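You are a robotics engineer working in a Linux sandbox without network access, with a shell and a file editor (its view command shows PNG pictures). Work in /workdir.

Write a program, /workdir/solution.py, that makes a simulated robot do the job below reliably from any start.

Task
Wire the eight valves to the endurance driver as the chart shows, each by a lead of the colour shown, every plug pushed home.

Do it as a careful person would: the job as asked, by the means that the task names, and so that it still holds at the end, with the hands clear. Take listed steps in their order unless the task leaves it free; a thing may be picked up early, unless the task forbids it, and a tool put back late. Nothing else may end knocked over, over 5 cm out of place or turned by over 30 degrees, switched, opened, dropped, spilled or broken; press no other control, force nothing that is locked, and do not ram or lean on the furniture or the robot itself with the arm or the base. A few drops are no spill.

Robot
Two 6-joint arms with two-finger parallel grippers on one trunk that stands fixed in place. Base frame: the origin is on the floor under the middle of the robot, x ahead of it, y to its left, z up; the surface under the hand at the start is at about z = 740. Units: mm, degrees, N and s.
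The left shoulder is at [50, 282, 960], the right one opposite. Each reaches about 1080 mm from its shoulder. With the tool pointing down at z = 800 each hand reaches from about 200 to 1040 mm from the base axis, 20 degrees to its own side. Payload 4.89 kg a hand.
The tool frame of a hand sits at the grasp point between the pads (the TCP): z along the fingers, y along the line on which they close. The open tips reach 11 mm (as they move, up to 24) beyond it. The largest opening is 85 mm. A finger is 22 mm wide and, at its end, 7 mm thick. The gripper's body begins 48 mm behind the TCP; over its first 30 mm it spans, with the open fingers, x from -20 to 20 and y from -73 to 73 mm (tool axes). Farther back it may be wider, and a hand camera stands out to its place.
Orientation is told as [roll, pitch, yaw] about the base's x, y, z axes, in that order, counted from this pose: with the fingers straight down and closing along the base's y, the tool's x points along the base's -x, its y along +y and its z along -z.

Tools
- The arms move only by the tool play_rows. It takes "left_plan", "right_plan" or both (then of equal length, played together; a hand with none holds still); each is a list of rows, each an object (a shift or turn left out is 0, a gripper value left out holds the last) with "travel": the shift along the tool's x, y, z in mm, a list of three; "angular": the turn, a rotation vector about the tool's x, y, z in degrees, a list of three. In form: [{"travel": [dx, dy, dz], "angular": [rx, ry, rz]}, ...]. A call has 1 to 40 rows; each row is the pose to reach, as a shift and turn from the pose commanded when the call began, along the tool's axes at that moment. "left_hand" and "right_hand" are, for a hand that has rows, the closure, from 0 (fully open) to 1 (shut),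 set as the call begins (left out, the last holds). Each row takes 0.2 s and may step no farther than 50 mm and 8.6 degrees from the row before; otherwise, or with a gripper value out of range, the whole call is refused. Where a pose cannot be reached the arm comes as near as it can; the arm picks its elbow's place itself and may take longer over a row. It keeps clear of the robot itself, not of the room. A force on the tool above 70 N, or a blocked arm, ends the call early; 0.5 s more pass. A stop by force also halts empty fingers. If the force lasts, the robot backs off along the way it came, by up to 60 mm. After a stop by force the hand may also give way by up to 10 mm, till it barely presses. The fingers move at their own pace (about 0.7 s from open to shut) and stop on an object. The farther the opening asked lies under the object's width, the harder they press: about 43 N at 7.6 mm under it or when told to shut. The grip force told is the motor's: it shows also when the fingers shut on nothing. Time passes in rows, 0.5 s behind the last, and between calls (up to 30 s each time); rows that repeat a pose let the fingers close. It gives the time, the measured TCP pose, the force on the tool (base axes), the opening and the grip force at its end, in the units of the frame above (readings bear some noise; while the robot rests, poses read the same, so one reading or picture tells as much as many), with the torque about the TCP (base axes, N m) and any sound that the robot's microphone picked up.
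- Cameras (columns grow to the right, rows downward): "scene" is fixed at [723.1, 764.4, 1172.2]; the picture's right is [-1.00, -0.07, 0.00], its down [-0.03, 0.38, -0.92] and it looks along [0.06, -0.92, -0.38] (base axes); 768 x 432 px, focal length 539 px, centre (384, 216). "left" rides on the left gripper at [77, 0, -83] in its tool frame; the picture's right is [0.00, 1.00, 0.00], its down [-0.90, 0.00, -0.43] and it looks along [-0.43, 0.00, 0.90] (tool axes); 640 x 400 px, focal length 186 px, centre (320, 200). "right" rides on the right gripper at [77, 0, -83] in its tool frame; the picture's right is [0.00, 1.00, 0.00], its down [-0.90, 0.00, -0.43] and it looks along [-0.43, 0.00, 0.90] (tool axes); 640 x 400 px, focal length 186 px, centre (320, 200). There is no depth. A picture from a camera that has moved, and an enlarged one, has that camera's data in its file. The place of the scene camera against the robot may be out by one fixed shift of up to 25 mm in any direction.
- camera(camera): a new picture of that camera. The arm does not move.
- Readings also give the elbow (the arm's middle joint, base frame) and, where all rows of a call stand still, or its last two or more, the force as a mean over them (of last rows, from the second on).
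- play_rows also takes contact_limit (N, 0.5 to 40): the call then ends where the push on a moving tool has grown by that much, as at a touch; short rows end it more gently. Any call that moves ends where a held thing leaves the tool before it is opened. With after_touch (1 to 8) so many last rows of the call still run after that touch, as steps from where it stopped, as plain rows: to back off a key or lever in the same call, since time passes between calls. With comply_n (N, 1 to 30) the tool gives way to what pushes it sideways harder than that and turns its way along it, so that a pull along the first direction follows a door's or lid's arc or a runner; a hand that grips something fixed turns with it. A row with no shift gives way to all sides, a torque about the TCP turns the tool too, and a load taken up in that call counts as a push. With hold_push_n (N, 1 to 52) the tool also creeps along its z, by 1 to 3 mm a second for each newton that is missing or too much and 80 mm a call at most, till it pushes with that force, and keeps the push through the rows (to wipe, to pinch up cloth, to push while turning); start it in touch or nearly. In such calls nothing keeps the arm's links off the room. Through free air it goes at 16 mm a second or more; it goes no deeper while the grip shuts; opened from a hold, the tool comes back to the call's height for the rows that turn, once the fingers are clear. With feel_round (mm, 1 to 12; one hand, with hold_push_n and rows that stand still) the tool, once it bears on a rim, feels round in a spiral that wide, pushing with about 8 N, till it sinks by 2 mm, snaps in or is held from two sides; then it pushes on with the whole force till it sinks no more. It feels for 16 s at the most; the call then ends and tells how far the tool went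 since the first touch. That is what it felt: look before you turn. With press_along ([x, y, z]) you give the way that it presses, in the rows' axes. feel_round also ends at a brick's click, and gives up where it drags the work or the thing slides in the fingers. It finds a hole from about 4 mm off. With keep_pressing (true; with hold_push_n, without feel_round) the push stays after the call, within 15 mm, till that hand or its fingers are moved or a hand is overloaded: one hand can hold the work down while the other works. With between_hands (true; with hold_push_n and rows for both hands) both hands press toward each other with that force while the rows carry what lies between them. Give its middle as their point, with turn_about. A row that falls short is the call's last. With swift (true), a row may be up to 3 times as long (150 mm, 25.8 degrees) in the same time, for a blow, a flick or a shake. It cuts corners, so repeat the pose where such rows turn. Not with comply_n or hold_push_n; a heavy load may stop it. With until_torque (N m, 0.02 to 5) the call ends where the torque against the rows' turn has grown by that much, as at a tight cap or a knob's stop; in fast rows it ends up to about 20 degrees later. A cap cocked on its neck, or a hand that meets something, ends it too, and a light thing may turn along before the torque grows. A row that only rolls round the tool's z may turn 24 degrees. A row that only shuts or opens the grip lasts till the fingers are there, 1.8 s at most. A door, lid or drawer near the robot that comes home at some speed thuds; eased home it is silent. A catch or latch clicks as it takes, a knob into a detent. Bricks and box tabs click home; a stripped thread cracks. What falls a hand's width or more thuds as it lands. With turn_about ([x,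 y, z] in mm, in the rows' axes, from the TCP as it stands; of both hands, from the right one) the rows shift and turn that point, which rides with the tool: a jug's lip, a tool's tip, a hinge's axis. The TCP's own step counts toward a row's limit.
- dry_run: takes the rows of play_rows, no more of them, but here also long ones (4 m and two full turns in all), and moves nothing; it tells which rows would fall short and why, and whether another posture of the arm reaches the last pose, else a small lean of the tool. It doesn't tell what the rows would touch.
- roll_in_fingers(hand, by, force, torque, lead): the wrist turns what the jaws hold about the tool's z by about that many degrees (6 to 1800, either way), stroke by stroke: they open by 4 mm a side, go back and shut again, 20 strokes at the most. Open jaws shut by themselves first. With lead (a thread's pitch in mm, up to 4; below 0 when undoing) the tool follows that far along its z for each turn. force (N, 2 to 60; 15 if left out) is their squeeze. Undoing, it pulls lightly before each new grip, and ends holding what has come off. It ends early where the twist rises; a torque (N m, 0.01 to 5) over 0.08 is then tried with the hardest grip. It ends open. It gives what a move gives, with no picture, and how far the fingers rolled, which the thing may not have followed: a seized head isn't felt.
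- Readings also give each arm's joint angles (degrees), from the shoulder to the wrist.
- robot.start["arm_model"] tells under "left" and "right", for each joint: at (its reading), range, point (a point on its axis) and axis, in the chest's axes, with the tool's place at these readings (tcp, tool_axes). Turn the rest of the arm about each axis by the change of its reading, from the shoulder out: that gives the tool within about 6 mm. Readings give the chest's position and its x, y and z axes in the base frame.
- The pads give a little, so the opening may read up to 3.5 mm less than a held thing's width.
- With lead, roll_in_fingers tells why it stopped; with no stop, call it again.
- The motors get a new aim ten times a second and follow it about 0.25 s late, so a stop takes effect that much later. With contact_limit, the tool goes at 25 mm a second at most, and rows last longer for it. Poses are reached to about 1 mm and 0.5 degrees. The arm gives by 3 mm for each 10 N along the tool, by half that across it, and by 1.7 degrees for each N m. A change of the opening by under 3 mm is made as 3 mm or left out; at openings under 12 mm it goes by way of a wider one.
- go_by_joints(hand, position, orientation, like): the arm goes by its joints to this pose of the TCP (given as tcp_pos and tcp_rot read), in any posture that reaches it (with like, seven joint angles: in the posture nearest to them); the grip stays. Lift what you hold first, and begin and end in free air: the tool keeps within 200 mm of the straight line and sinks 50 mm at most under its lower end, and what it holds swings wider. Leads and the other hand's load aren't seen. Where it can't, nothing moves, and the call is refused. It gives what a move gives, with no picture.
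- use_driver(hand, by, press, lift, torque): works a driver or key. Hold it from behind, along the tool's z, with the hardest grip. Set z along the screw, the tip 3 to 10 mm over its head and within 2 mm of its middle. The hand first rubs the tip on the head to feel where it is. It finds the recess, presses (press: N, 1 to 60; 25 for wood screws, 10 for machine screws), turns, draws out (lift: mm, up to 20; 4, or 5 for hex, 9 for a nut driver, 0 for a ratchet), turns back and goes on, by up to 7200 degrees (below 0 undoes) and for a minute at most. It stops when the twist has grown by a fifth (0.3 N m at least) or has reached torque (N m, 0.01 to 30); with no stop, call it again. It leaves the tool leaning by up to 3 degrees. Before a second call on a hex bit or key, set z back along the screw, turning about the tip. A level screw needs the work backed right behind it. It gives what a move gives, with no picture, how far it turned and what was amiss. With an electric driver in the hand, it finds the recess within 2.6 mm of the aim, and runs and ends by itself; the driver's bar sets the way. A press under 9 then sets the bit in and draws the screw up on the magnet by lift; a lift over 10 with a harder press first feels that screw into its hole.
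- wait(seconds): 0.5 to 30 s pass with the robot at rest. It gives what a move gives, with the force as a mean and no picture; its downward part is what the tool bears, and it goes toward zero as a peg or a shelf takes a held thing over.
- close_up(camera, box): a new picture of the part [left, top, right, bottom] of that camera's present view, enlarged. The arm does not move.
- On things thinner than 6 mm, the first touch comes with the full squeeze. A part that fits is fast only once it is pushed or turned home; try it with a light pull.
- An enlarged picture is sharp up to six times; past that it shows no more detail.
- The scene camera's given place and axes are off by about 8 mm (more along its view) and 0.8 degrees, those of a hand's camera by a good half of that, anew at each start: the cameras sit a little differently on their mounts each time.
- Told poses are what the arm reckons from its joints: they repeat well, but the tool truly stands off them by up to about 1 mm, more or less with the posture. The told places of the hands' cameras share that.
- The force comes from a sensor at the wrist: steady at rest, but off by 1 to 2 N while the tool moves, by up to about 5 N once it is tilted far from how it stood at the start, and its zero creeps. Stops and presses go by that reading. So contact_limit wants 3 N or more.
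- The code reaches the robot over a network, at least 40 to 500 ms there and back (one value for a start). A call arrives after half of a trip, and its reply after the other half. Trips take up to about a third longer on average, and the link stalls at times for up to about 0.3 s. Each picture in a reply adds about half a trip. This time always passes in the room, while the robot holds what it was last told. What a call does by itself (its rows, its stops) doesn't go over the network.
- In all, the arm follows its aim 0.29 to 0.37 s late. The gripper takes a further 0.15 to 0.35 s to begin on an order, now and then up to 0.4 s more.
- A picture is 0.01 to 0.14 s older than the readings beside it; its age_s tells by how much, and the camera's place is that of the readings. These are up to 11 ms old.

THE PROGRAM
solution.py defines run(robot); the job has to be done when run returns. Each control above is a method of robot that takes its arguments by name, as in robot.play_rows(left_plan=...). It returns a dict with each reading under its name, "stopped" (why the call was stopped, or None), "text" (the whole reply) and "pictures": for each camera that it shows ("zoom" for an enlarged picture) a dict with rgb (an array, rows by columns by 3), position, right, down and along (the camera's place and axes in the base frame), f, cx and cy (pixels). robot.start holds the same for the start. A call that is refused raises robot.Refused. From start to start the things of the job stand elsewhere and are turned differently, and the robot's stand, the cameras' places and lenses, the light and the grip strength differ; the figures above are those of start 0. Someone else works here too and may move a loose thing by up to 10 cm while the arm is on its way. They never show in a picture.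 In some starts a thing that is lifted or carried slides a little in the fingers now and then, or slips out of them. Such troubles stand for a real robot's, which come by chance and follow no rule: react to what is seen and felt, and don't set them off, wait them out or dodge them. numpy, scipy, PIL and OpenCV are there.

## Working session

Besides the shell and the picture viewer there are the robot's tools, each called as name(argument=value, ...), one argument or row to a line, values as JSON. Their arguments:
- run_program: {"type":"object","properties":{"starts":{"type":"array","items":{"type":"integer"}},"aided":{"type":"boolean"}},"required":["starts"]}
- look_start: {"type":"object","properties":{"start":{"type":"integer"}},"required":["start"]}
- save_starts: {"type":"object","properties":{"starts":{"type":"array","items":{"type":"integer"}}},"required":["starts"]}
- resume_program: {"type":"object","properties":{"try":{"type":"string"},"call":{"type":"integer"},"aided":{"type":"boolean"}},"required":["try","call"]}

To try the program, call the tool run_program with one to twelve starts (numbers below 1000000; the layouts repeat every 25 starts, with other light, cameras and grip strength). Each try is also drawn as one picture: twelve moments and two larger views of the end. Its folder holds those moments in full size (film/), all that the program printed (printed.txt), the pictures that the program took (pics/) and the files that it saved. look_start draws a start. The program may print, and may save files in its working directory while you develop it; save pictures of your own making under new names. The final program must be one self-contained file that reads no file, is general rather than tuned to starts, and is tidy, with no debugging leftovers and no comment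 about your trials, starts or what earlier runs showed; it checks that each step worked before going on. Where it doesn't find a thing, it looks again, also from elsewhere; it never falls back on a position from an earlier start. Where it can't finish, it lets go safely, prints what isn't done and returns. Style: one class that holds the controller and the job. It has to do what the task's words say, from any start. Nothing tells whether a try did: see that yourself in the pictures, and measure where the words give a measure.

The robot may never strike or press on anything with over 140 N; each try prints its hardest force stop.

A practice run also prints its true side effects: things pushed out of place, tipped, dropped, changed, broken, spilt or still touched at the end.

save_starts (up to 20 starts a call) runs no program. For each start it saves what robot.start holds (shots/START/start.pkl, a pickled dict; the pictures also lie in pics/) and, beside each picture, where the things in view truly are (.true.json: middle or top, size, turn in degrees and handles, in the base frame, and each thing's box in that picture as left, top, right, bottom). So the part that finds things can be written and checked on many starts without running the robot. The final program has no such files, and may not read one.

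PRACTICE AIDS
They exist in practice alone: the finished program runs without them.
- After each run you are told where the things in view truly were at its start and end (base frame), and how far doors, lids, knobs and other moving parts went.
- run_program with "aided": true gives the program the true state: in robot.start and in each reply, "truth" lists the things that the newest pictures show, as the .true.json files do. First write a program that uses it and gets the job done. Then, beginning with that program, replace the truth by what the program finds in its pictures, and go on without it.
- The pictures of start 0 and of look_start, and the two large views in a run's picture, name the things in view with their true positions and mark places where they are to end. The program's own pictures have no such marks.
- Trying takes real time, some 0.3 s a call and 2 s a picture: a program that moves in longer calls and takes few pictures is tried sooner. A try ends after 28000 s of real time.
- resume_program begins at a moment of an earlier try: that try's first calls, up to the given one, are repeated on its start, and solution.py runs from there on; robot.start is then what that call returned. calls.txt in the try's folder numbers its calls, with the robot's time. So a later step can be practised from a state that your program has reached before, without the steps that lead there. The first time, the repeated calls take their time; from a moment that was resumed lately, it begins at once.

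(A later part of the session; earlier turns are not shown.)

```bash
cd /workdir && cat c_rig.py c_chart.py c_plug.py
```

```text
    # The sockets

    def spot_rig(self, views):
        """The middle and heading of the socket row, and how many of its white labels show."""
        step = 2.0
        depths, widths = np.arange(450, 1000, step), np.arange(-700, 700, step)
        marks = {}
        for height in np.unique(LABEL_HEIGHTS):
            marks[height] = np.zeros((len(depths), len(widths)), np.float32)
            for view in views:
                plan = np.log(20 + np.maximum(0, self.flatten(
                    view, view["rgb"].min(2), Z * (self.table + height),
                    depths[:, None] * X, widths[:, None] * Y)))
                sides = [np.roll(cv2.blur(plan, size), shift, axis)
                         for axis, size in enumerate([(7, 2), (2, 7)]) for shift in (-6, 6)]
                contrast = cv2.blur(plan, (7, 7)) - np.max(sides, 0)
                marks[height] = np.maximum(marks[height], np.clip(4 * contrast - 0.2, 0, 1))
            marks[height] = cv2.blur(cv2.dilate(marks[height], np.ones((3, 3))), (3, 3))
        best = (-1.0, None, None)
        for heading in np.arange(-15.0, 15.1, 0.5):
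            offsets = np.stack([LABEL_DEPTHS, ROW_PLACES], 1) @ self.turn(Z * heading)[:2, :2].T
            count = sum(np.roll(marks[height], -np.round(offset / step).astype(int), (0, 1))
                        for height, offset in zip(LABEL_HEIGHTS, offsets))
            row, column = np.unravel_index(count.argmax(), count.shape)
            if count[row, column] > best[0]:
                best = (count[row, column], np.array([depths[row], widths[column]]), heading)
        return best

    def ring_middle(self, view, guess, reach):
        """The middle of the concentric rings of a socket near the guess, or None."""
        step, radius = 0.25, 10.5
        grid = np.arange(-radius - reach, radius + reach + step / 2, step)
        corners = guess + (radius + 2) * np.array([X + Y, X - Y, Y - X, -X - Y])
        if not self.in_picture(view, self.project(view, corners)).all():
            return None
        patch = self.flatten(view, self.grey(view), guess, grid[:, None] * X, grid[:, None] * Y)
        patch = np.log(np.maximum(patch, 0) + 20)
        slope = cv2.Sobel(patch, cv2.CV_32F, 0, 1) + 1j * cv2.Sobel(patch, cv2.CV_32F, 1, 0)
        strength = np.abs(slope) + 1e-6
        near = np.arange(-radius, radius + step / 2, step)
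        spoke = near[:, None] + 1j * near[None] + 1e-6
        weight = ((np.abs(spoke) > 3) & (np.abs(spoke) < radius)) / np.abs(spoke)

        def spread(field, kernel):
            return cv2.matchTemplate(field.astype(np.float32), kernel.astype(np.float32),
                                     cv2.TM_CCORR)

        field, kernel = slope ** 2 / strength, weight * (spoke / np.abs(spoke)) ** 2
        radial = spread(field.real, kernel.real) + spread(field.imag, kernel.imag)
        row, column = np.unravel_index(radial.argmax(), radial.shape)
        if (min(row, column) < 1 or max(row, column) > len(radial) - 2
                or radial[row, column] < 0.7 * spread(strength, weight)[row, column]):
            return None
        shift = np.array([row + self.crest(radial[row - 1:row + 2, column]),
                          column + self.crest(radial[row, column - 1:column + 2])])
        return guess + [*(shift * step - reach), 0]

    @staticmethod
    def crest(three):
        """Where a parabola through three values peaks, from the middle one."""
        bend = np.minimum(three[0] - 2 * three[1] + three[2], -1e-9)
        return np.clip(0.5 * (three[0] - three[2]) / bend, -1, 1)

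    def socket_row(self, values):
        """The sockets for a row's x, y, z and heading, and a shift of each valve bank."""
        points = np.stack([np.zeros(16), ROW_PLACES, ROW_HEIGHTS], 1)
        points[:4] += values[4:7]
        points[12:] += values[7:10]
        return values[:3] + points @ self.turn(Z * values[3]).T

    def calibrate(self, hand, views, aside):
        """Fits the camera's seat on its mount and the sockets to the uncorrected views.

        The driver's sockets look alike, so the fit counts only if the valves agree with it.
        """
        start = np.array([*self.on_rig(0, aside, 0), self.rig[1]] + [0.0] * 12)
        leeway = np.array([20, 20, 10, 3] + [1] * 6 + [5] * 3 + [0.7] * 3)
        values, sights = start, []

        def misfit(trial):
            sockets = self.socket_row(trial)
            moved = [self.remounted(view, trial[10:]) for view in views]
            errors = [self.project(moved[number], sockets[socket]) - pixel
                      for number, socket, pixel in sights]
            return np.concatenate([*errors, 0.2 * (trial - start) / leeway])

        for reach in (13, 8, 3):
            sights = []
            for number, view in enumerate(views):
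                moved = self.remounted(view, values[10:])
                for socket, guess in enumerate(self.socket_row(values)):
                    found = self.ring_middle(moved, guess, reach)
                    if found is not None:
                        sights.append((number, socket, self.project(moved, found)))
            if len(sights) < 8:
                return False
            fit = least_squares(misfit, values, loss="cauchy", f_scale=max(0.3, reach / 6))
            values = fit.x
        good = np.linalg.norm(fit.fun[:2 * len(sights)].reshape(-1, 2), axis=1) < 0.8
        numbers, sockets = np.array([sight[:2] for sight in sights])[good].T
        on_driver = np.isin(sockets, DRIVER)
        self.note(f"{hand}: {good.sum()}/{len(good)} {on_driver.sum()} {np.bincount(numbers)} {values.round(2)}")
        if (min(on_driver.sum(), (~on_driver).sum()) < 10 or (np.bincount(numbers) >= 3).sum() < 4
                or np.abs(values[4:10]).max() > 3):
            return False
        self.mount_error[hand], self.sockets[hand] = values[10:], self.socket_row(values)
        return True

    # The chart

    def chart_bars(self, view):
        """The coloured bars on white: colour, left end and right end. The picture is upside down."""
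        light = view["rgb"].min(2)
        bars = []
        for colour in COLOURS:
            count, parts = cv2.connectedComponents((self.tint(view, colour) > 0.4).astype(np.uint8))
            for part in np.flatnonzero(np.bincount(parts.ravel())[1:] > 50) + 1:
                pixels = np.argwhere(parts == part)[:, ::-1]
                middle = pixels.mean(0)
                variances, ways = np.linalg.eigh(np.cov(pixels.T))
                width, length = np.sqrt(12 * variances)
                way = ways[:, 1] * np.sign(ways[0, 1])
                beside = np.array([middle + along * length * way + across * width * ways[:, 0]
                                   for along in (-0.4, 0.4) for across in (-1.3, 1.3)])
                if (4 < length / width < 16 and len(pixels) > 0.85 * width * length and way[0] > 0.8
                        and np.median(self.sample(light, beside)) > 1.5 * light[parts == part].mean()):
                    bars.append((colour, middle + way * length / 2, middle - way * length / 2))
        return bars

    @staticmethod
    def glyph_shape(ink):
        """The ink scaled to fill a square, as a vector of length one."""
        left, top, width, height = cv2.boundingRect(ink.astype(np.uint8))
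        shape = cv2.resize(ink[top:top + height, left:left + width].astype(np.float32), (20, 20),
                           interpolation=cv2.INTER_AREA)
        shape = cv2.GaussianBlur(shape, (0, 0), 1.0).ravel()
        return (shape - shape.mean()) / (np.linalg.norm(shape - shape.mean()) + 1e-9)

    def glyph_at(self, view, middle, rightward, downward):
        """The shape of the dark sign in a parallelogram of the picture."""
        grid = np.linspace(-0.5, 0.5, 64)
        patch = self.sample(view["rgb"].max(2),
                            middle + grid[:, None, None] * downward + grid[:, None] * rightward)
        _, parts = cv2.connectedComponents(
            (patch < np.mean(np.percentile(patch, (3, 80)))).astype(np.uint8))
        inner = np.bincount(parts[14:50, 14:50].ravel(), minlength=2)
        return self.glyph_shape(parts == 1 + inner[1:].argmax())

    def read_signs(self, shapes, signs):
        """Which of the signs each shape is, each used once, or None if one fits badly."""
        models = []
        for sign in signs:
            ink = np.zeros((120, 120), np.uint8)
            cv2.putText(ink, sign, (20, 100), cv2.FONT_HERSHEY_SIMPLEX, 3.5, 1, 13)
            if sign == "1":
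                cv2.line(ink, (40, 100), (76, 100), 1, 11)
            models.append(self.glyph_shape(ink))
        likeness = np.array(shapes) @ np.array(models).T
        rows, choice = linear_sum_assignment(likeness, maximize=True)
        return choice if likeness[rows, choice].min() > 0.5 else None

    def links_in(self, view):
        """The chart's rows as driver socket, valve socket and colour, or None."""
        bars = self.chart_bars(view)
        ends = np.array([bar[1:] for bar in bars]).reshape(-1, 2, 2)
        lengths = np.linalg.norm(ends[:, 0] - ends[:, 1], axis=1)
        gaps = np.linalg.norm(ends[:, None] - ends, axis=3).max(2) + 1e6 * np.eye(len(bars))
        rows = [row for row in range(len(bars)) if gaps[row].min() < 0.9 * lengths[row]]
        if len(rows) != len(DRIVER):
            return None
        shapes = [[], []]
        for row in rows:
            rightward = ends[row, 1] - ends[row, 0]
            for side, outward in enumerate((-1, 1)):
                downward = ends[gaps[row].argmin(), side] - ends[row, side]
                shapes[side].append(self.glyph_at(
                    view, ends[row, side] + 0.22 * outward * rightward, 0.56 * rightward,
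                    -1.15 * np.sign(downward[1]) * downward))
        channels = self.read_signs(shapes[0], "12345678")
        valves = self.read_signs(shapes[1], "ABCDEFGH")
        if channels is None or valves is None:
            return None
        return sorted((DRIVER[channel], VALVES[valve], bars[row][0])
                      for channel, valve, row in zip(channels, valves, rows))

    def read_chart(self):
        """Reads the chart until two pictures agree."""
        readings = []
        for back, aside, height, radius in ((90, 140, 330, 200), (40, 170, 380, 260),
                                            (110, 200, 300, 300), (60, 140, 430, 400)):
            self.move(self.both(back, aside, height, -12, 62))
            for hand in HANDS:
                view = self.look_at(hand, self.on_rig(440, 0, 240), radius)
                links = self.links_in(view)
                self.show(view, [])
                self.note(f"chart {links}")
                if links and links in readings:
                    self.links = sorted(links, key=lambda link: abs(ROW_PLACES[link[0]]
                                                                    - ROW_PLACES[link[1]]))
                    return
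                readings.append(links)
        raise Trouble("the chart cannot be read")

    # The plugs

    def plug_scores(self, view, colour, middles, axes):
        """How much the picture looks like a plug at each pose; 1 is a perfect match."""
        sight = view["place"] - middles
        facing = self.unit(sight - axes * np.sum(sight * axes, -1, keepdims=True))
        aside = np.cross(axes, facing)
        mask = self.coloured(view, colour)

        def mean(marks, radius):
            along, across = np.array(marks, float).T
            height = np.sqrt(np.maximum(radius ** 2 - across ** 2, 0))
            pixels = self.project(view, middles[:, None] + along[:, None] * axes[:, None]
                                  + across[:, None] * aside[:, None]
                                  + height[:, None] * facing[:, None])
            return (self.sample(mask, pixels) * self.in_picture(view, pixels)).mean(1)

        body = mean([(s, t) for s in (-8.5, 0, 8) for t in (-5.5, 0, 5.5)], BODY_RADIUS)
        sleeve = mean([(16, 0), (20, 0), (24, 0)], 2)
        collar = mean([(s, t) for s in (-13, -17) for t in (-4, 0, 4)], BODY_RADIUS)
        flanks = mean([(s, t) for s in (-7, 0, 7) for t in (-10, 10)]
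                      + [(17, -6.5), (17, 6.5)], 0)
        return 0.75 * body + 0.25 * sleeve - 0.6 * collar - 0.45 * flanks

    def best_poses(self, view, colour, middles, axes, least=0.5, apart=11.0):
        """The distinct plugs among all pairs of the given places and directions, best first."""
        thick = cv2.blur(self.coloured(view, colour), (3, 3))
        pixels = self.project(view, middles)
        middles = middles[(self.sample(thick, pixels) > 0.6) & self.in_picture(view, pixels)]
        if not len(middles):
            return []
        scores = np.array([self.plug_scores(view, colour, middles, np.tile(axis, (len(middles), 1)))
                           for axis in axes])
        choice, scores = scores.argmax(0), scores.max(0)
        rays = self.unit(middles - view["place"])
        found = []
        while scores.max() > least:
            best = scores.argmax()
            found.append({"middle": middles[best], "axis": axes[choice[best]],
                          "colour": colour, "score": scores[best]})
            for along in (0, 8, 16):
                point = middles[best] + along * axes[choice[best]] - view["place"]
                scores[np.linalg.norm(np.cross(rays, point), axis=1) < apart] = 0
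        return found

    def outline(self, eye, middle, axis, gripped):
        """Points of the plug's edges seen from the eye: along, radius, bearing, kind, outward.

        Kind 1 marks an edge of the coloured part. Outward is 0 on a side, and on a rim
        the way along the axis in which the colour ends.
        """
        ahead = (eye - middle) @ axis
        distance = max(np.linalg.norm(np.cross(eye - middle, axis)), 2 * BODY_RADIUS)
        marks = []

        def sides(places, radii, kind):
            for place, radius in zip(places, np.broadcast_to(radii, len(places))):
                bearing = np.arccos(radius / distance)
                marks.extend((place, radius, way * bearing, kind, 0) for way in (-1, 1))

        def rim(place, radius, offsets, kind, outward):
            far = (ahead - place) * outward > 0 and place != BODY_FRONT
            marks.extend((place, radius, way * np.arcsin(offset / radius) + np.pi * far, kind,
                          outward) for offset in offsets for way in (-1, 1))

        sides(np.linspace(PIN_END + 1.5, COLLAR_END - 3, 7), PIN_RADIUS, 0)
        sides(np.linspace(COLLAR_END + 1, BODY_FRONT - (3 if gripped else 1), 7), BODY_RADIUS, 0)
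        sides(np.linspace(BODY_REAR + 4, SLEEVE_END - 1, 4), np.linspace(3.9, 3.15, 4), 1)
        if not gripped:
            sides(np.linspace(BODY_FRONT + 1, BODY_REAR - 2, 12), BODY_RADIUS, 1)
        rim(PIN_END, 3.3, np.linspace(0.3, 2.4, 4), 0, -1)
        rim(COLLAR_END, 7.0, np.linspace(4.9, 6.1, 4), 0, -1)
        rim(BODY_FRONT, BODY_RADIUS, np.linspace(0.3, 6.1 if gripped else 7.0, 10), 1, -1)
        rim(BODY_REAR, 6.8, np.linspace(5.0, 5.9, 3), 1, 1)
        return np.array(marks)

    def outline_points(self, eye, middle, axis, marks, shift=0.0):
        facing = self.unit(eye - middle - axis * ((eye - middle) @ axis))
        along, radius, bearing, _, outward = marks.T[:, :, None]
        radius = radius + shift * (outward == 0)
        return (middle + (along + shift * outward) * axis
                + radius * (np.cos(bearing) * facing + np.sin(bearing) * np.cross(axis, facing)))

    def fit_plug(self, view, plug, prior, gripped=False, reaches=(3.0, 2.0, 1.2, 0.7, 0.5)):
        """Refines a plug's pose on its edges. prior(middle, axis) adds weighted misfits."""
        eye, middle, axis = view["place"], plug["middle"], plug["axis"]
        channels = cv2.split(cv2.GaussianBlur(view["rgb"], (0, 0), 0.7))
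        tint = self.tint(view, plug["colour"])
        for reach in reaches:
            scale = view["f"] / ((middle - eye) @ view["axes"][:, 2])
            marks = self.outline(eye, middle, axis, gripped)
            pixels = self.project(view, self.outline_points(eye, middle, axis, marks))
            normals = self.unit(
                self.project(view, self.outline_points(eye, middle, axis, marks, 0.5)) - pixels)
            steps = np.arange(-np.ceil(reach * scale) - 2, np.ceil(reach * scale) + 2.1, 0.5)
            lines = pixels[:, None] + steps[:, None] * normals[:, None]
            painted = marks[:, 3] > 0
            colours = np.array([self.sample(channel, lines) for channel in channels])
            edge = (np.linalg.norm(colours[..., :-4] - colours[..., 4:], axis=0)
                    / (8 + 0.2 * colours.mean((0, 2))[:, None]))
            if reach > 1:
                tints = self.sample(tint, lines[painted])
                edge[painted] = (tints[:, :-4] - tints[:, 4:]) / 0.15
            steps = steps[2:-2]
            peak = 1 + (edge * np.exp(-0.7 * (steps / steps[-1]) ** 2))[:, 1:-1].argmax(1)
            three = np.take_along_axis(edge, peak[:, None] + [-1, 0, 1], 1).T
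            offset = steps[peak] + 0.5 * self.crest(three)
            weight = np.clip(three[1] * 1.5 - 0.3, 0, 1) * self.in_picture(view, pixels)
            weight *= np.where(painted, 1.0, 0.7 if reach < 1.5 else 0.25)
            edges = pixels + offset[:, None] * normals
            first = self.unit(np.cross(axis, eye - middle))
            second = np.cross(axis, first)

            def moved(change):
                return middle + change[:3], self.unit(
                    axis + (change[3] * first + change[4] * second) / 20)

            def misfit(change):
                pose = moved(change)
                gaps = np.sum((self.project(view, self.outline_points(eye, *pose, marks)) - edges)
                              * normals, 1) / scale
                soft = max(reach / 4, 0.5 / scale)
                gaps = np.sign(gaps) * soft * np.sqrt(np.log1p((gaps / soft) ** 2))
                return np.concatenate([weight * gaps / 0.3, prior(*pose)])

            middle, axis = moved(least_squares(misfit, np.zeros(5), max_nfev=15).x)
        agree = (np.abs(offset) < max(0.35 * scale, 1.0)) & (weight > 0.2)
        support = np.mean(np.minimum(edge[:, len(steps) // 2], 1.5))
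        return dict(plug, middle=middle, axis=axis, fit=agree.mean(), support=support)

    def lying_plugs(self, view, corner, size, step):
        """The plugs that lie on the table within a rectangle, clear of the rig."""
        grid = np.mgrid[0:size[0]:step, 0:size[1]:step].reshape(2, -1).T + corner
        middles = np.column_stack([grid, np.full(len(grid), self.table + 7)])
        back, left, _ = self.to_rig(middles).T
        middles = middles[(np.abs(back - 10) > 45) | (np.abs(left) > ROW_PLACES[0] + 60)]
        headings = np.radians(np.arange(0, 360, 10))
        axes = np.stack([np.cos(headings), np.sin(headings), 0 * headings], 1)

        def prior(middle, axis):
            return [middle[2] - self.table - 7.3, axis[2] / 0.08]

        return [self.fit_plug(view, plug, prior) for colour in COLOURS
                for plug in self.best_poses(view, colour, middles, axes, 0.62)]

    def hanging_plug(self, view, colour, guess, spread):
        """The plug that hangs tip down within the spread of the guess, or None."""
        ray = self.unit(guess - view["place"])
        aside = self.unit(np.cross(Z, ray))
        frame = np.array([ray, aside, np.cross(ray, aside)])
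        step = max(1.5, spread / 30)
        grid = np.mgrid[-spread:spread + 1:max(8, spread / 4), -spread:spread:step,
                        -spread:spread:step].reshape(3, -1).T
        axes = self.unit([Z + lean * aside for lean in np.tan(np.radians(np.arange(-63, 64, 7)))])

        def prior(middle, axis):
            return [*(middle - guess) / spread, *axis[:2] / 0.4]

        fits = [self.fit_plug(view, plug, prior)
                for plug in self.best_poses(view, colour, guess + grid @ frame, axes)[:3]]
        return max((plug for plug in fits if plug["fit"] > 0.6),
                   key=lambda plug: plug["fit"], default=None)

    def gripped_plug(self, view, guess):
        """The pose of the plug between the pads; the view is in the frame of the tool."""
        middle, axis = guess["middle"] * [1, 0, 1], self.unit(guess["axis"] * [1, 0, 1])
        sight = self.unit(middle - view["place"])
        shifts = np.outer(np.arange(-14, 15), self.unit(np.cross(sight, Y)))
        found = self.best_poses(view, guess["colour"], middle + shifts, axis[None], 0.35)
        if not found:
            return None

        def prior(middle, axis):
            return [middle[1] / 0.7, axis[1] / 0.05]

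        def varied(plug, lean, depth):
            return [dict(plug, axis=self.turn(Y * i * lean) @ plug["axis"],
                         middle=plug["middle"] + j * depth * sight)
                    for i in (-1, 0, 1) for j in (-1, 0, 1)]

        def best_of(starts, reaches):
            return max((self.fit_plug(view, start, prior, True, reaches) for start in starts),
                       key=lambda fitted: fitted["support"])

        plug = best_of(varied(found[0], 12, 7)[::2], (3.0, 2.0, 1.2, 0.7))
        plug = best_of([plug, guess, *varied(found[0], 8, 4)], (0.7, 0.5, 0.3))
        plug = best_of([guess, *varied(plug, 4, 3)], (0.5, 0.3, 0.3))
        return plug if plug["fit"] > 0.55 else None

    def seated_share(self, view, socket):
        """How much of a seated plug's body shows in colour, the lowest part counting alone too."""
        facing = self.unit((view["place"] - socket) * [1, 1, 0])
        round_it = BODY_RADIUS * self.turn(np.outer(np.linspace(-45, 45, 5), Z)) @ facing
        heights = np.array([-8.5, -7, -5.5, -2, 2, 6]) - COLLAR_END
        pixels = self.project(view, socket + heights[:, None, None] * Z + round_it)
        paint = np.maximum(*[self.sample(self.coloured(view, colour), pixels)
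                             for colour in COLOURS]) * self.in_picture(view, pixels)
        return min(paint[:3].mean(), paint.mean())
```

```bash
cd /workdir && cat c_setup.py c_pick.py c_dev.py c_run.py c_exp.py
```

```text
    # Getting ready

    def both(self, back, aside, height, heading, pitch):
        """Mirrored poses for the two hands, placed on the rig."""
        return {hand: [(self.on_rig(back, SIDE[hand] * aside, height),
                        self.attitude(self.rig[1] + SIDE[hand] * heading, pitch))]
                for hand in HANDS}

    def find_rig(self):
        self.mount_error = {hand: np.zeros(6) for hand in HANDS}
        for ahead, height in ((740, 300), (660, 360), (820, 260)):
            self.move({hand: [(np.array([ahead, SIDE[hand] * 180, self.table + height]),
                               self.attitude(0, 0))] for hand in HANDS},
                      openings=dict.fromkeys(HANDS, 0))
            count, middle, heading = self.spot_rig([self.look(hand) for hand in HANDS])
            self.note(f"rig {count:.1f} {middle} {heading}")
            if count > 11:
                self.rig = middle, heading
                return
        raise Trouble("the driver and the valves are not in sight")

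    def measure_sockets(self):
        views, self.sockets = {hand: [] for hand in HANDS}, {}
        for poses in (((40, 170, 160, 45, -10), (80, 160, 160, 0, -15), (40, 240, 160, -45, -10),
                       (20, 190, 160, 0, 35), (-10, 110, 170, 0, 55)),
                      ((40, 130, 200, 20, 0), (30, 230, 190, -20, 10), (20, 270, 150, 0, 25))):
            for pose in poses:
                self.move(self.both(*pose), rest=1)
                for hand in HANDS:
                    if hand not in self.sockets:
                        views[hand].append(self.look(hand))
            for hand in HANDS:
                for aside in (0, -12, 12):
                    if hand not in self.sockets:
                        self.calibrate(hand, views[hand], aside)
            if len(self.sockets) == 2:
                break
        if len(self.sockets) < 2 or np.abs(np.subtract(*self.sockets.values())).max() > 10:
            raise Trouble("the sockets cannot be measured")
        row = np.mean(list(self.sockets.values()), 0)
        along = row[0] - row[-1]
        self.table = np.mean(row[:, 2] - ROW_HEIGHTS)
        self.rig = row[:, :2].mean(0), np.degrees(np.arctan2(-along[0], along[1]))

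    # Picking a lead off the table

    def cord_spots(self, view, plugs, corner, size):
        """The places within a rectangle of the table where a cord shows."""
        grid = np.mgrid[0:size[0]:1.0, 0:size[1]:1.0].reshape(2, -1).T + corner
        points = np.column_stack([grid, np.full(len(grid), self.table + 3)])
        pixels = self.project(view, points)
        paint = np.maximum(*[self.sample(self.coloured(view, colour), pixels)
                             for colour in COLOURS])
        points = points[(paint > 0.5) & self.in_picture(view, pixels)]
        for plug in plugs:
            for along, radius in ((-8, 10.5), (-2, 10.5), (4, 10.5), (10, 10), (16, 6.5), (21, 5)):
                sight = plug["middle"] + along * plug["axis"] - view["place"]
                rays = self.unit(points - view["place"])
                points = points[np.linalg.norm(np.cross(rays, sight), axis=1) > radius]
        return points

    def cord_of(self, view, plug):
        """Follows the cord from its plug until it has turned aside or is lost.

        Gives points 9 mm apart and how far the cord has turned to the left.
        """
        way = self.unit(plug["axis"] * [1, 1, 0])
        track, turned = [plug["middle"] + SLEEVE_END * plug["axis"]], 0.0
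        while len(track) < 24 and (abs(turned) < 75 or len(track) < 10):
            bends = np.arange(-45, 46, 3) * (1.8 if len(track) < 3 else 1)
            ahead = track[-1] + 9 * self.turn(np.outer(bends, Z)) @ way
            ahead[:, 2] = self.table + max(7 - len(track), 2.5)
            paint = self.sample(self.coloured(view, plug["colour"]), self.project(view, ahead))
            if paint.max() < 0.5:
                break
            nearest = bends[np.argmax(paint - np.abs(bends) / 100)]
            bend = np.average(bends, weights=paint * (np.abs(bends - nearest) < 25))
            way, turned = self.turn(Z * bend) @ way, turned + bend
            track.append(np.array([*(track[-1] + 9 * way)[:2], ahead[0, 2]]))
        return np.array(track), turned

    def outline_on_table(self, plug):
        lengths = np.linspace(PIN_END, SLEEVE_END, 18)
        radii = np.interp(lengths, [COLLAR_END - 3, COLLAR_END, BODY_REAR, BODY_REAR + 3],
                          [PIN_RADIUS, BODY_RADIUS, BODY_RADIUS, PIN_RADIUS])
        return np.concatenate([plug["middle"] + np.outer(lengths, plug["axis"])
                               + np.outer(way * radii, np.cross(Z, plug["axis"]))
                               for way in (-1, 0, 1)])

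    def holds_in(self, view, corner, size, step):
        """The places on the plugs and cords in a rectangle, with the room on each side."""
        plugs = [plug for plug in self.lying_plugs(view, corner, size, step) if plug["fit"] > 0.35]
        spots = self.cord_spots(view, plugs, corner - 40, np.add(size, 80))
        self.show(view, plugs)
        holds = []
        for plug in plugs:
            way = self.unit(plug["axis"] * [1, 1, 0])
            places = [(along, plug["middle"] + along * way, way) for along in (0, -7, 5)]
            track, plug["bend"] = self.cord_of(view, plug)
            places += [(SLEEVE_END + 9 * step, track[step],
                        self.unit((track[step + 1] - track[step - 1]) * [1, 1, 0]))
                       for step in range(2, min(len(track) - 1, 9))]
            others = [self.outline_on_table(other) for other in plugs if other is not plug]
            for along, point, way in places:
                radius = BODY_RADIUS if along < BODY_REAR else CORD_RADIUS
                frame = np.array([way, np.cross(Z, way)]).T
                cords = (spots - point) @ frame
                near = np.concatenate([cords[np.abs(cords[:, 1]) > 4.5],
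                                       *[(other - point) @ frame for other in others]])
                near = near[np.abs(near[:, 0]) < 13, 1]
                room = [np.min(side * near[side * near > 0], initial=40) - radius
                        for side in (-1, 1)]
                holds.append({"plug": plug, "along": along, "point": point, "way": way,
                              "radius": radius, "room": np.array(room)})
        return holds

    def plan_pick(self, hand, hold):
        """The most upright grip on the hold with its cost, or None if it is out of reach.

        A cord keeps its bend: taken so that it bends toward the other hand, it will
        later loop behind the sockets, out of the way.
        """
        gaps = np.clip((hold["room"] - FINGER_THICKNESS) / 2, 1.5, 5.5)
        point = hold["point"] + np.cross(Z, hold["way"]) * (gaps[1] - gaps[0]) / 2
        bearing = np.degrees(np.arctan2(hold["way"][1], hold["way"][0]))
        heading = (bearing + 90) % 180 - 90
        back = self.to_rig(point)[0]
        plug, on_cord = hold["plug"], hold["radius"] == CORD_RADIUS
        by_rig = back - 100 * np.cos(np.radians(heading)) < 45
        for pitch in (-15, -10, -5, 0, -20) if by_rig else (0, 5, -5, 10, -10, 15, 20, 25):
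            axes = self.attitude(heading, pitch)
            tip = np.array([*point[:2], self.table + 0.8 + 11 * abs(np.sin(np.radians(pitch)))])
            place = tip - FINGER_END * axes[:, 2]
            if all(self.reachable(hand, place + Z * up, axes) for up in (0, 70)):
                cost = (5 * max(0, 15 - hold["room"].min()) + (0.3 + 1.5 * on_cord) * abs(pitch)
                        + 0.1 * abs(bearing) + 0.05 * back - 0.02 * SIDE[hand] * point[1]
                        + 0.2 * abs(hold["along"]) + 10 * on_cord
                        + 40 * max(0, 0.9 - plug["score"]) + 200 * max(0, 0.55 - plug["fit"])
                        + 15 * (1 + SIDE[hand] * np.clip(plug["bend"] / 75, -1, 1))
                        + sum(25 for miss in self.missed if np.linalg.norm(miss - point) < 12))
                return dict(hold, hand=hand, cost=cost, place=place, axes=axes, heading=heading,
                            pitch=pitch, opening=2 * hold["radius"] + gaps.sum())
        return None

    def best_pick(self, holds, hands):
        wanted = {link[2] for link in self.links}
        plans = [self.plan_pick(hand, hold) for hold in holds for hand in hands
                 if hold["plug"]["colour"] in wanted]
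        return min(filter(None, plans), key=lambda plan: plan["cost"], default=None)

    def survey(self):
        """Looks over the table, from several places if need be, for the lead to take next."""
        for back, aside, height, width in ((150, 230, 320, 520), (130, 330, 380, 720),
                                           (190, 130, 260, 400)):
            self.move(self.both(back, aside, height, 0, 10), openings=dict.fromkeys(HANDS, 0))
            holds = []
            for hand in HANDS:
                view = self.look_at(hand, self.on_rig(220, SIDE[hand] * aside, 0), 0.42 * width)
                corner = self.on_rig(52, (SIDE[hand] - 1) / 2 * width - 20, 0)[:2]
                holds += self.holds_in(view, corner, [340, width + 40], 2.5)
            plan = self.best_pick(holds, HANDS)
            if plan:
                return plan
        raise Trouble("no free lead is within reach")

    def hover(self, plan):
        """Looks at the planned hold from close by and plans the grip anew."""
        hand, other = plan["hand"], OTHER[plan["hand"]]
        self.note("survey " + self.brief_plan(plan))
        aside = max(330, 330 - SIDE[hand] * self.to_rig(plan["place"])[1])
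        above = plan["place"] + 230 * Z, self.attitude(plan["heading"], plan["pitch"] + 20)
        clear = self.on_rig(30, SIDE[other] * aside, 370), self.attitude(0, 20)
        self.move({hand: [above, (plan["place"] + 60 * Z, plan["axes"])], other: [clear]},
                  openings={hand: 60}, rest=1)
        middle = (plan["point"] + plan["plug"]["middle"]) / 2
        holds = self.holds_in(self.look_at(hand, middle, 75), middle[:2] - 70, [140, 140], 2.0)
        for radius in (25, 70):
            anew = self.best_pick([hold for hold in holds
                                   if np.linalg.norm(hold["point"] - plan["point"]) < radius], [hand])
            if anew:
                self.note("hover " + self.brief_plan(anew))
                return anew
        raise Trouble("the lead is no longer there")

    def grasp(self, plan):
        hand, place, axes, width = plan["hand"], plan["place"], plan["axes"], 2 * plan["radius"]
        self.travel({hand: [(place + 45 * Z, axes)]}, openings={hand: plan["opening"]}, rest=2)
        self.travel({hand: [(place + 18 * Z, axes)]}, speed=70)
        self.glide({hand: [(place, axes)]}, speed=25, ramp=0.2, contact_limit=8)
        self.note(f"down {self.pose(hand)[0] - place} {self.state['stopped']}")
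        if self.pose(hand)[0][2] > place[2] + 3:
            raise Trouble("a finger landed on something")
        self.grip(hand, 0)
        self.note(f"width {self.opening(hand)}")
        if not max(CORD_GRIP, width - 4) < self.opening(hand) < width + 1.5:
            self.grip(hand, plan["opening"] + 2)
            raise Trouble("the fingers did not close on the lead alone")
        self.held[hand] = {"colour": plan["plug"]["colour"], "along": plan["along"],
                           "middle": (plan["point"] - place) @ axes, "axis": plan["way"] @ axes,
                           "ready": False}

    def pick(self):
        """Takes one end of a lead, chooses a link of its colour and lifts it until it hangs."""
        plan = self.survey()
        try:
            plan = self.hover(plan)
            self.grasp(plan)
        except Trouble:
            self.missed.append(plan["point"])
            raise
        self.missed = []
        colours = [colour for _, _, colour in self.links]
        self.links.insert(0, self.links.pop(colours.index(plan["plug"]["colour"])))
        hand, place = plan["hand"], plan["place"]
        high = self.within_reach(hand, [
            (place + 400 * Z, self.attitude(heading, plan["pitch"] + 45))
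            for heading in np.linspace(plan["heading"], -SIDE[hand] * 25, 5)])
        self.move({hand: [(place + 100 * Z, plan["axes"]), high]}, speed=120, ramp=1.2)
        self.snap("lifted")


    # DEV
    def note(self, text):
        with open("log.txt", "a") as f:
            f.write(f"[{self.state['clock']:.0f} c{self.robot.calls} s{getattr(self, 'shown', 0)}] " + text.replace("np.float64", "").replace("array", "") + "\n")

    def show(self, view, plugs, gripped=False):
        import pickle
        self.shown = getattr(self, "shown", 0) + 1
        im = np.ascontiguousarray(view["rgb"][:, :, ::-1].astype(np.uint8))
        for p in plugs:
            if p is None:
                continue
            mk = self.outline(view["place"], p["middle"], p["axis"], gripped)
            for (u, v), kk in zip(self.project(view, self.outline_points(view["place"], p["middle"], p["axis"], mk)), mk[:, 3]):
                cv2.circle(im, (int(u * 16), int(v * 16)), 14, (0, 0, 255) if kk else (0, 255, 0), -1, cv2.LINE_AA, 4)
        cv2.putText(im, f"{self.shown} t{self.state['clock']:.0f}", (5, 18), 0, 0.6, (255, 0, 255), 2)
        cv2.imwrite(f"s{self.shown:03d}.jpg", im)
        pickle.dump(({k: (v.astype(np.uint8) if k == "rgb" else v) for k, v in view.items() if k in ("rgb", "f", "centre", "place", "axes")}, plugs), open(f"s{self.shown:03d}.pkl", "wb"))

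    def snap(self, name):
        self.snapped = getattr(self, "snapped", 0) + 1
        im = self.robot.camera(camera="scene")["pictures"]["scene"]["rgb"][:, :, ::-1].copy()
        cv2.putText(im, f"{name} t{self.state['clock']:.0f}", (5, 18), 0, 0.6, (255, 0, 255), 2)
        cv2.imwrite(f"n{self.snapped:03d}_{name}.jpg", im)

    def mark(self):
        checkpoint(self)

    def brief_plan(self, p):
        return f"{p['hand']} cost {p['cost']:.1f} along {p['along']} at {p['point']} hd {p['heading']:.0f} pitch {p['pitch']} room {p['room']} bend {p['plug']['bend']:.0f} open {p['opening']:.1f} {self.brief(p['plug'])}"

    def brief(self, p):
        if p is None:
            return "None"
        return f"{p['colour']} {p['middle']} {p['axis']} tip {p['middle'] + PIN_END * p['axis']} s{p.get('score', 0):.2f} f{p.get('fit', 0):.2f}"


class Counted:
    """Counts calls and stores the controller's state, so that a try can be resumed."""

    def __init__(self, robot):
        self.real, self.start, self.calls, self.owner = robot, robot.start, 0, None
        self.Refused = robot.Refused

    def __getattr__(self, name):
        def call(**options):
            self.calls += 1
            reply = getattr(self.real, name)(**options)
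            heard = [l for l in str(reply.get("text", "")).split("\n") if "heard" in l and l != "heard: snap"]
            if heard:
                open("log.txt", "a").write(f"[{reply.get('clock', 0):.0f} c{self.calls} s0] SOUND {heard}\n")
            return reply
        return call


def dev_controller(robot):
    import glob, pickle
    np.set_printoptions(precision=2, suppress=True, linewidth=200)
    proxy = Counted(robot)
    if robot.start.get("clock", 1) == 0:
        return Wiring(proxy)
    name = glob.glob("/workdir/runs/" + open("/workdir/resume.txt").read().strip() + "*.pkl")[0]
    saved, calls = pickle.load(open(name, "rb"))
    W = Wiring(proxy) if False else Wiring.__new__(Wiring)
    W.__dict__.update(saved, robot=proxy)
    for h in HANDS:
        W.start["pictures"][h]["rgb"] = np.zeros((400, 640, 3), np.uint8)
    proxy.calls = calls
    print("resumed from", name, np.subtract(saved["state"]["left_tcp_pos"], robot.start.get("left_tcp_pos", 0)))
    return W


def checkpoint(W):
    import pickle
    saved = {k: v for k, v in W.__dict__.items() if k != "robot" and not callable(v)}
    saved["start"] = dict(W.start, pictures={h: dict(W.start["pictures"][h], rgb=np.broadcast_to(np.uint8(0), (400, 640, 3)).shape) for h in HANDS})
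    saved["state"] = {k: v for k, v in W.state.items() if k != "pictures"}
    pickle.dump((saved, W.robot.calls), open(f"ck_{W.robot.calls:04d}_t{W.state['clock']:.1f}.pkl", "wb"))


def run(robot):
    W = dev_controller(robot)
    W.work()


def run(robot):
    W = dev_controller(robot)
    seed = int(abs(robot.start["left_tcp_pos"][0]) * 10) % 7
    kinds = ["top", "inner_late", "outer_over", "inner_mid", "pull_valve", "inner_over", "pull_driver"]
    done = set()

    def due(kind):
        k = len(W.wired) - (not W.inspected)
        if k not in done and kinds[(k + seed) % 7] == kind:
            done.add(k)
            W.note(f"FAULT {kind} lead {k}")
            return True

    def slip(hand):
        W.robot.play_rows(**{hand + "_plan": [{}] * 6, hand + "_hand": 0.55})
        W.state = W.robot.play_rows(**{hand + "_plan": [{}] * 4, hand + "_hand": 1.0})
        W.snap("fault")

    catch, push, note, inspect, plug_in = W.catch, W.push, W.note, W.inspect, W.plug_in

    def catch2(hand):
        if due("top"):
            slip(OTHER[hand])
        catch(hand)

    def push2(hand, socket, *a):
        if socket in VALVES and due("outer_over"):
            slip(hand)
        if socket in DRIVER and due("inner_over"):
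            slip(hand)
        return push(hand, socket, *a)

    def note2(text):
        note(text)
        if text.startswith("push") and text.endswith("True") and len(W.held) == 2 and due("inner_mid"):
            slip(HANDS[int(text.split()[1]) < 8])
        if text.startswith("STEP") and len(W.held) == 1 and W.links[0][1] in W.plugged and due("inner_late"):
            slip(list(W.held)[0])

    def inspect2():
        for kind, end in (("pull_valve", 1), ("pull_driver", 0)):
            if due(kind):
                link = W.wired[len(W.wired) // 2]
                hand = HANDS[link[1] > 7] if end else HANDS[link[1] < 7]
                for h in HANDS:
                    W.retreat(h)
                W.stand_aside(OTHER[hand], W.sockets[hand][link[end]])
                raise_held, W.raise_held = W.raise_held, lambda h: None
                try:
                    W.unplug(hand, link[end], link[2])
                finally:
                    W.raise_held = raise_held
                W.plugged.add(link[end])
                W.move({hand: [(W.aim[hand][0] + [25, 0, 10], W.aim[hand][1])]})
                W.let_go()
                W.retreat(hand)
                W.snap("fault")
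        inspect()

    W.catch, W.push, W.note, W.inspect = catch2, push2, note2, inspect2
    W.mark = lambda: checkpoint(W)
    W.work()
```

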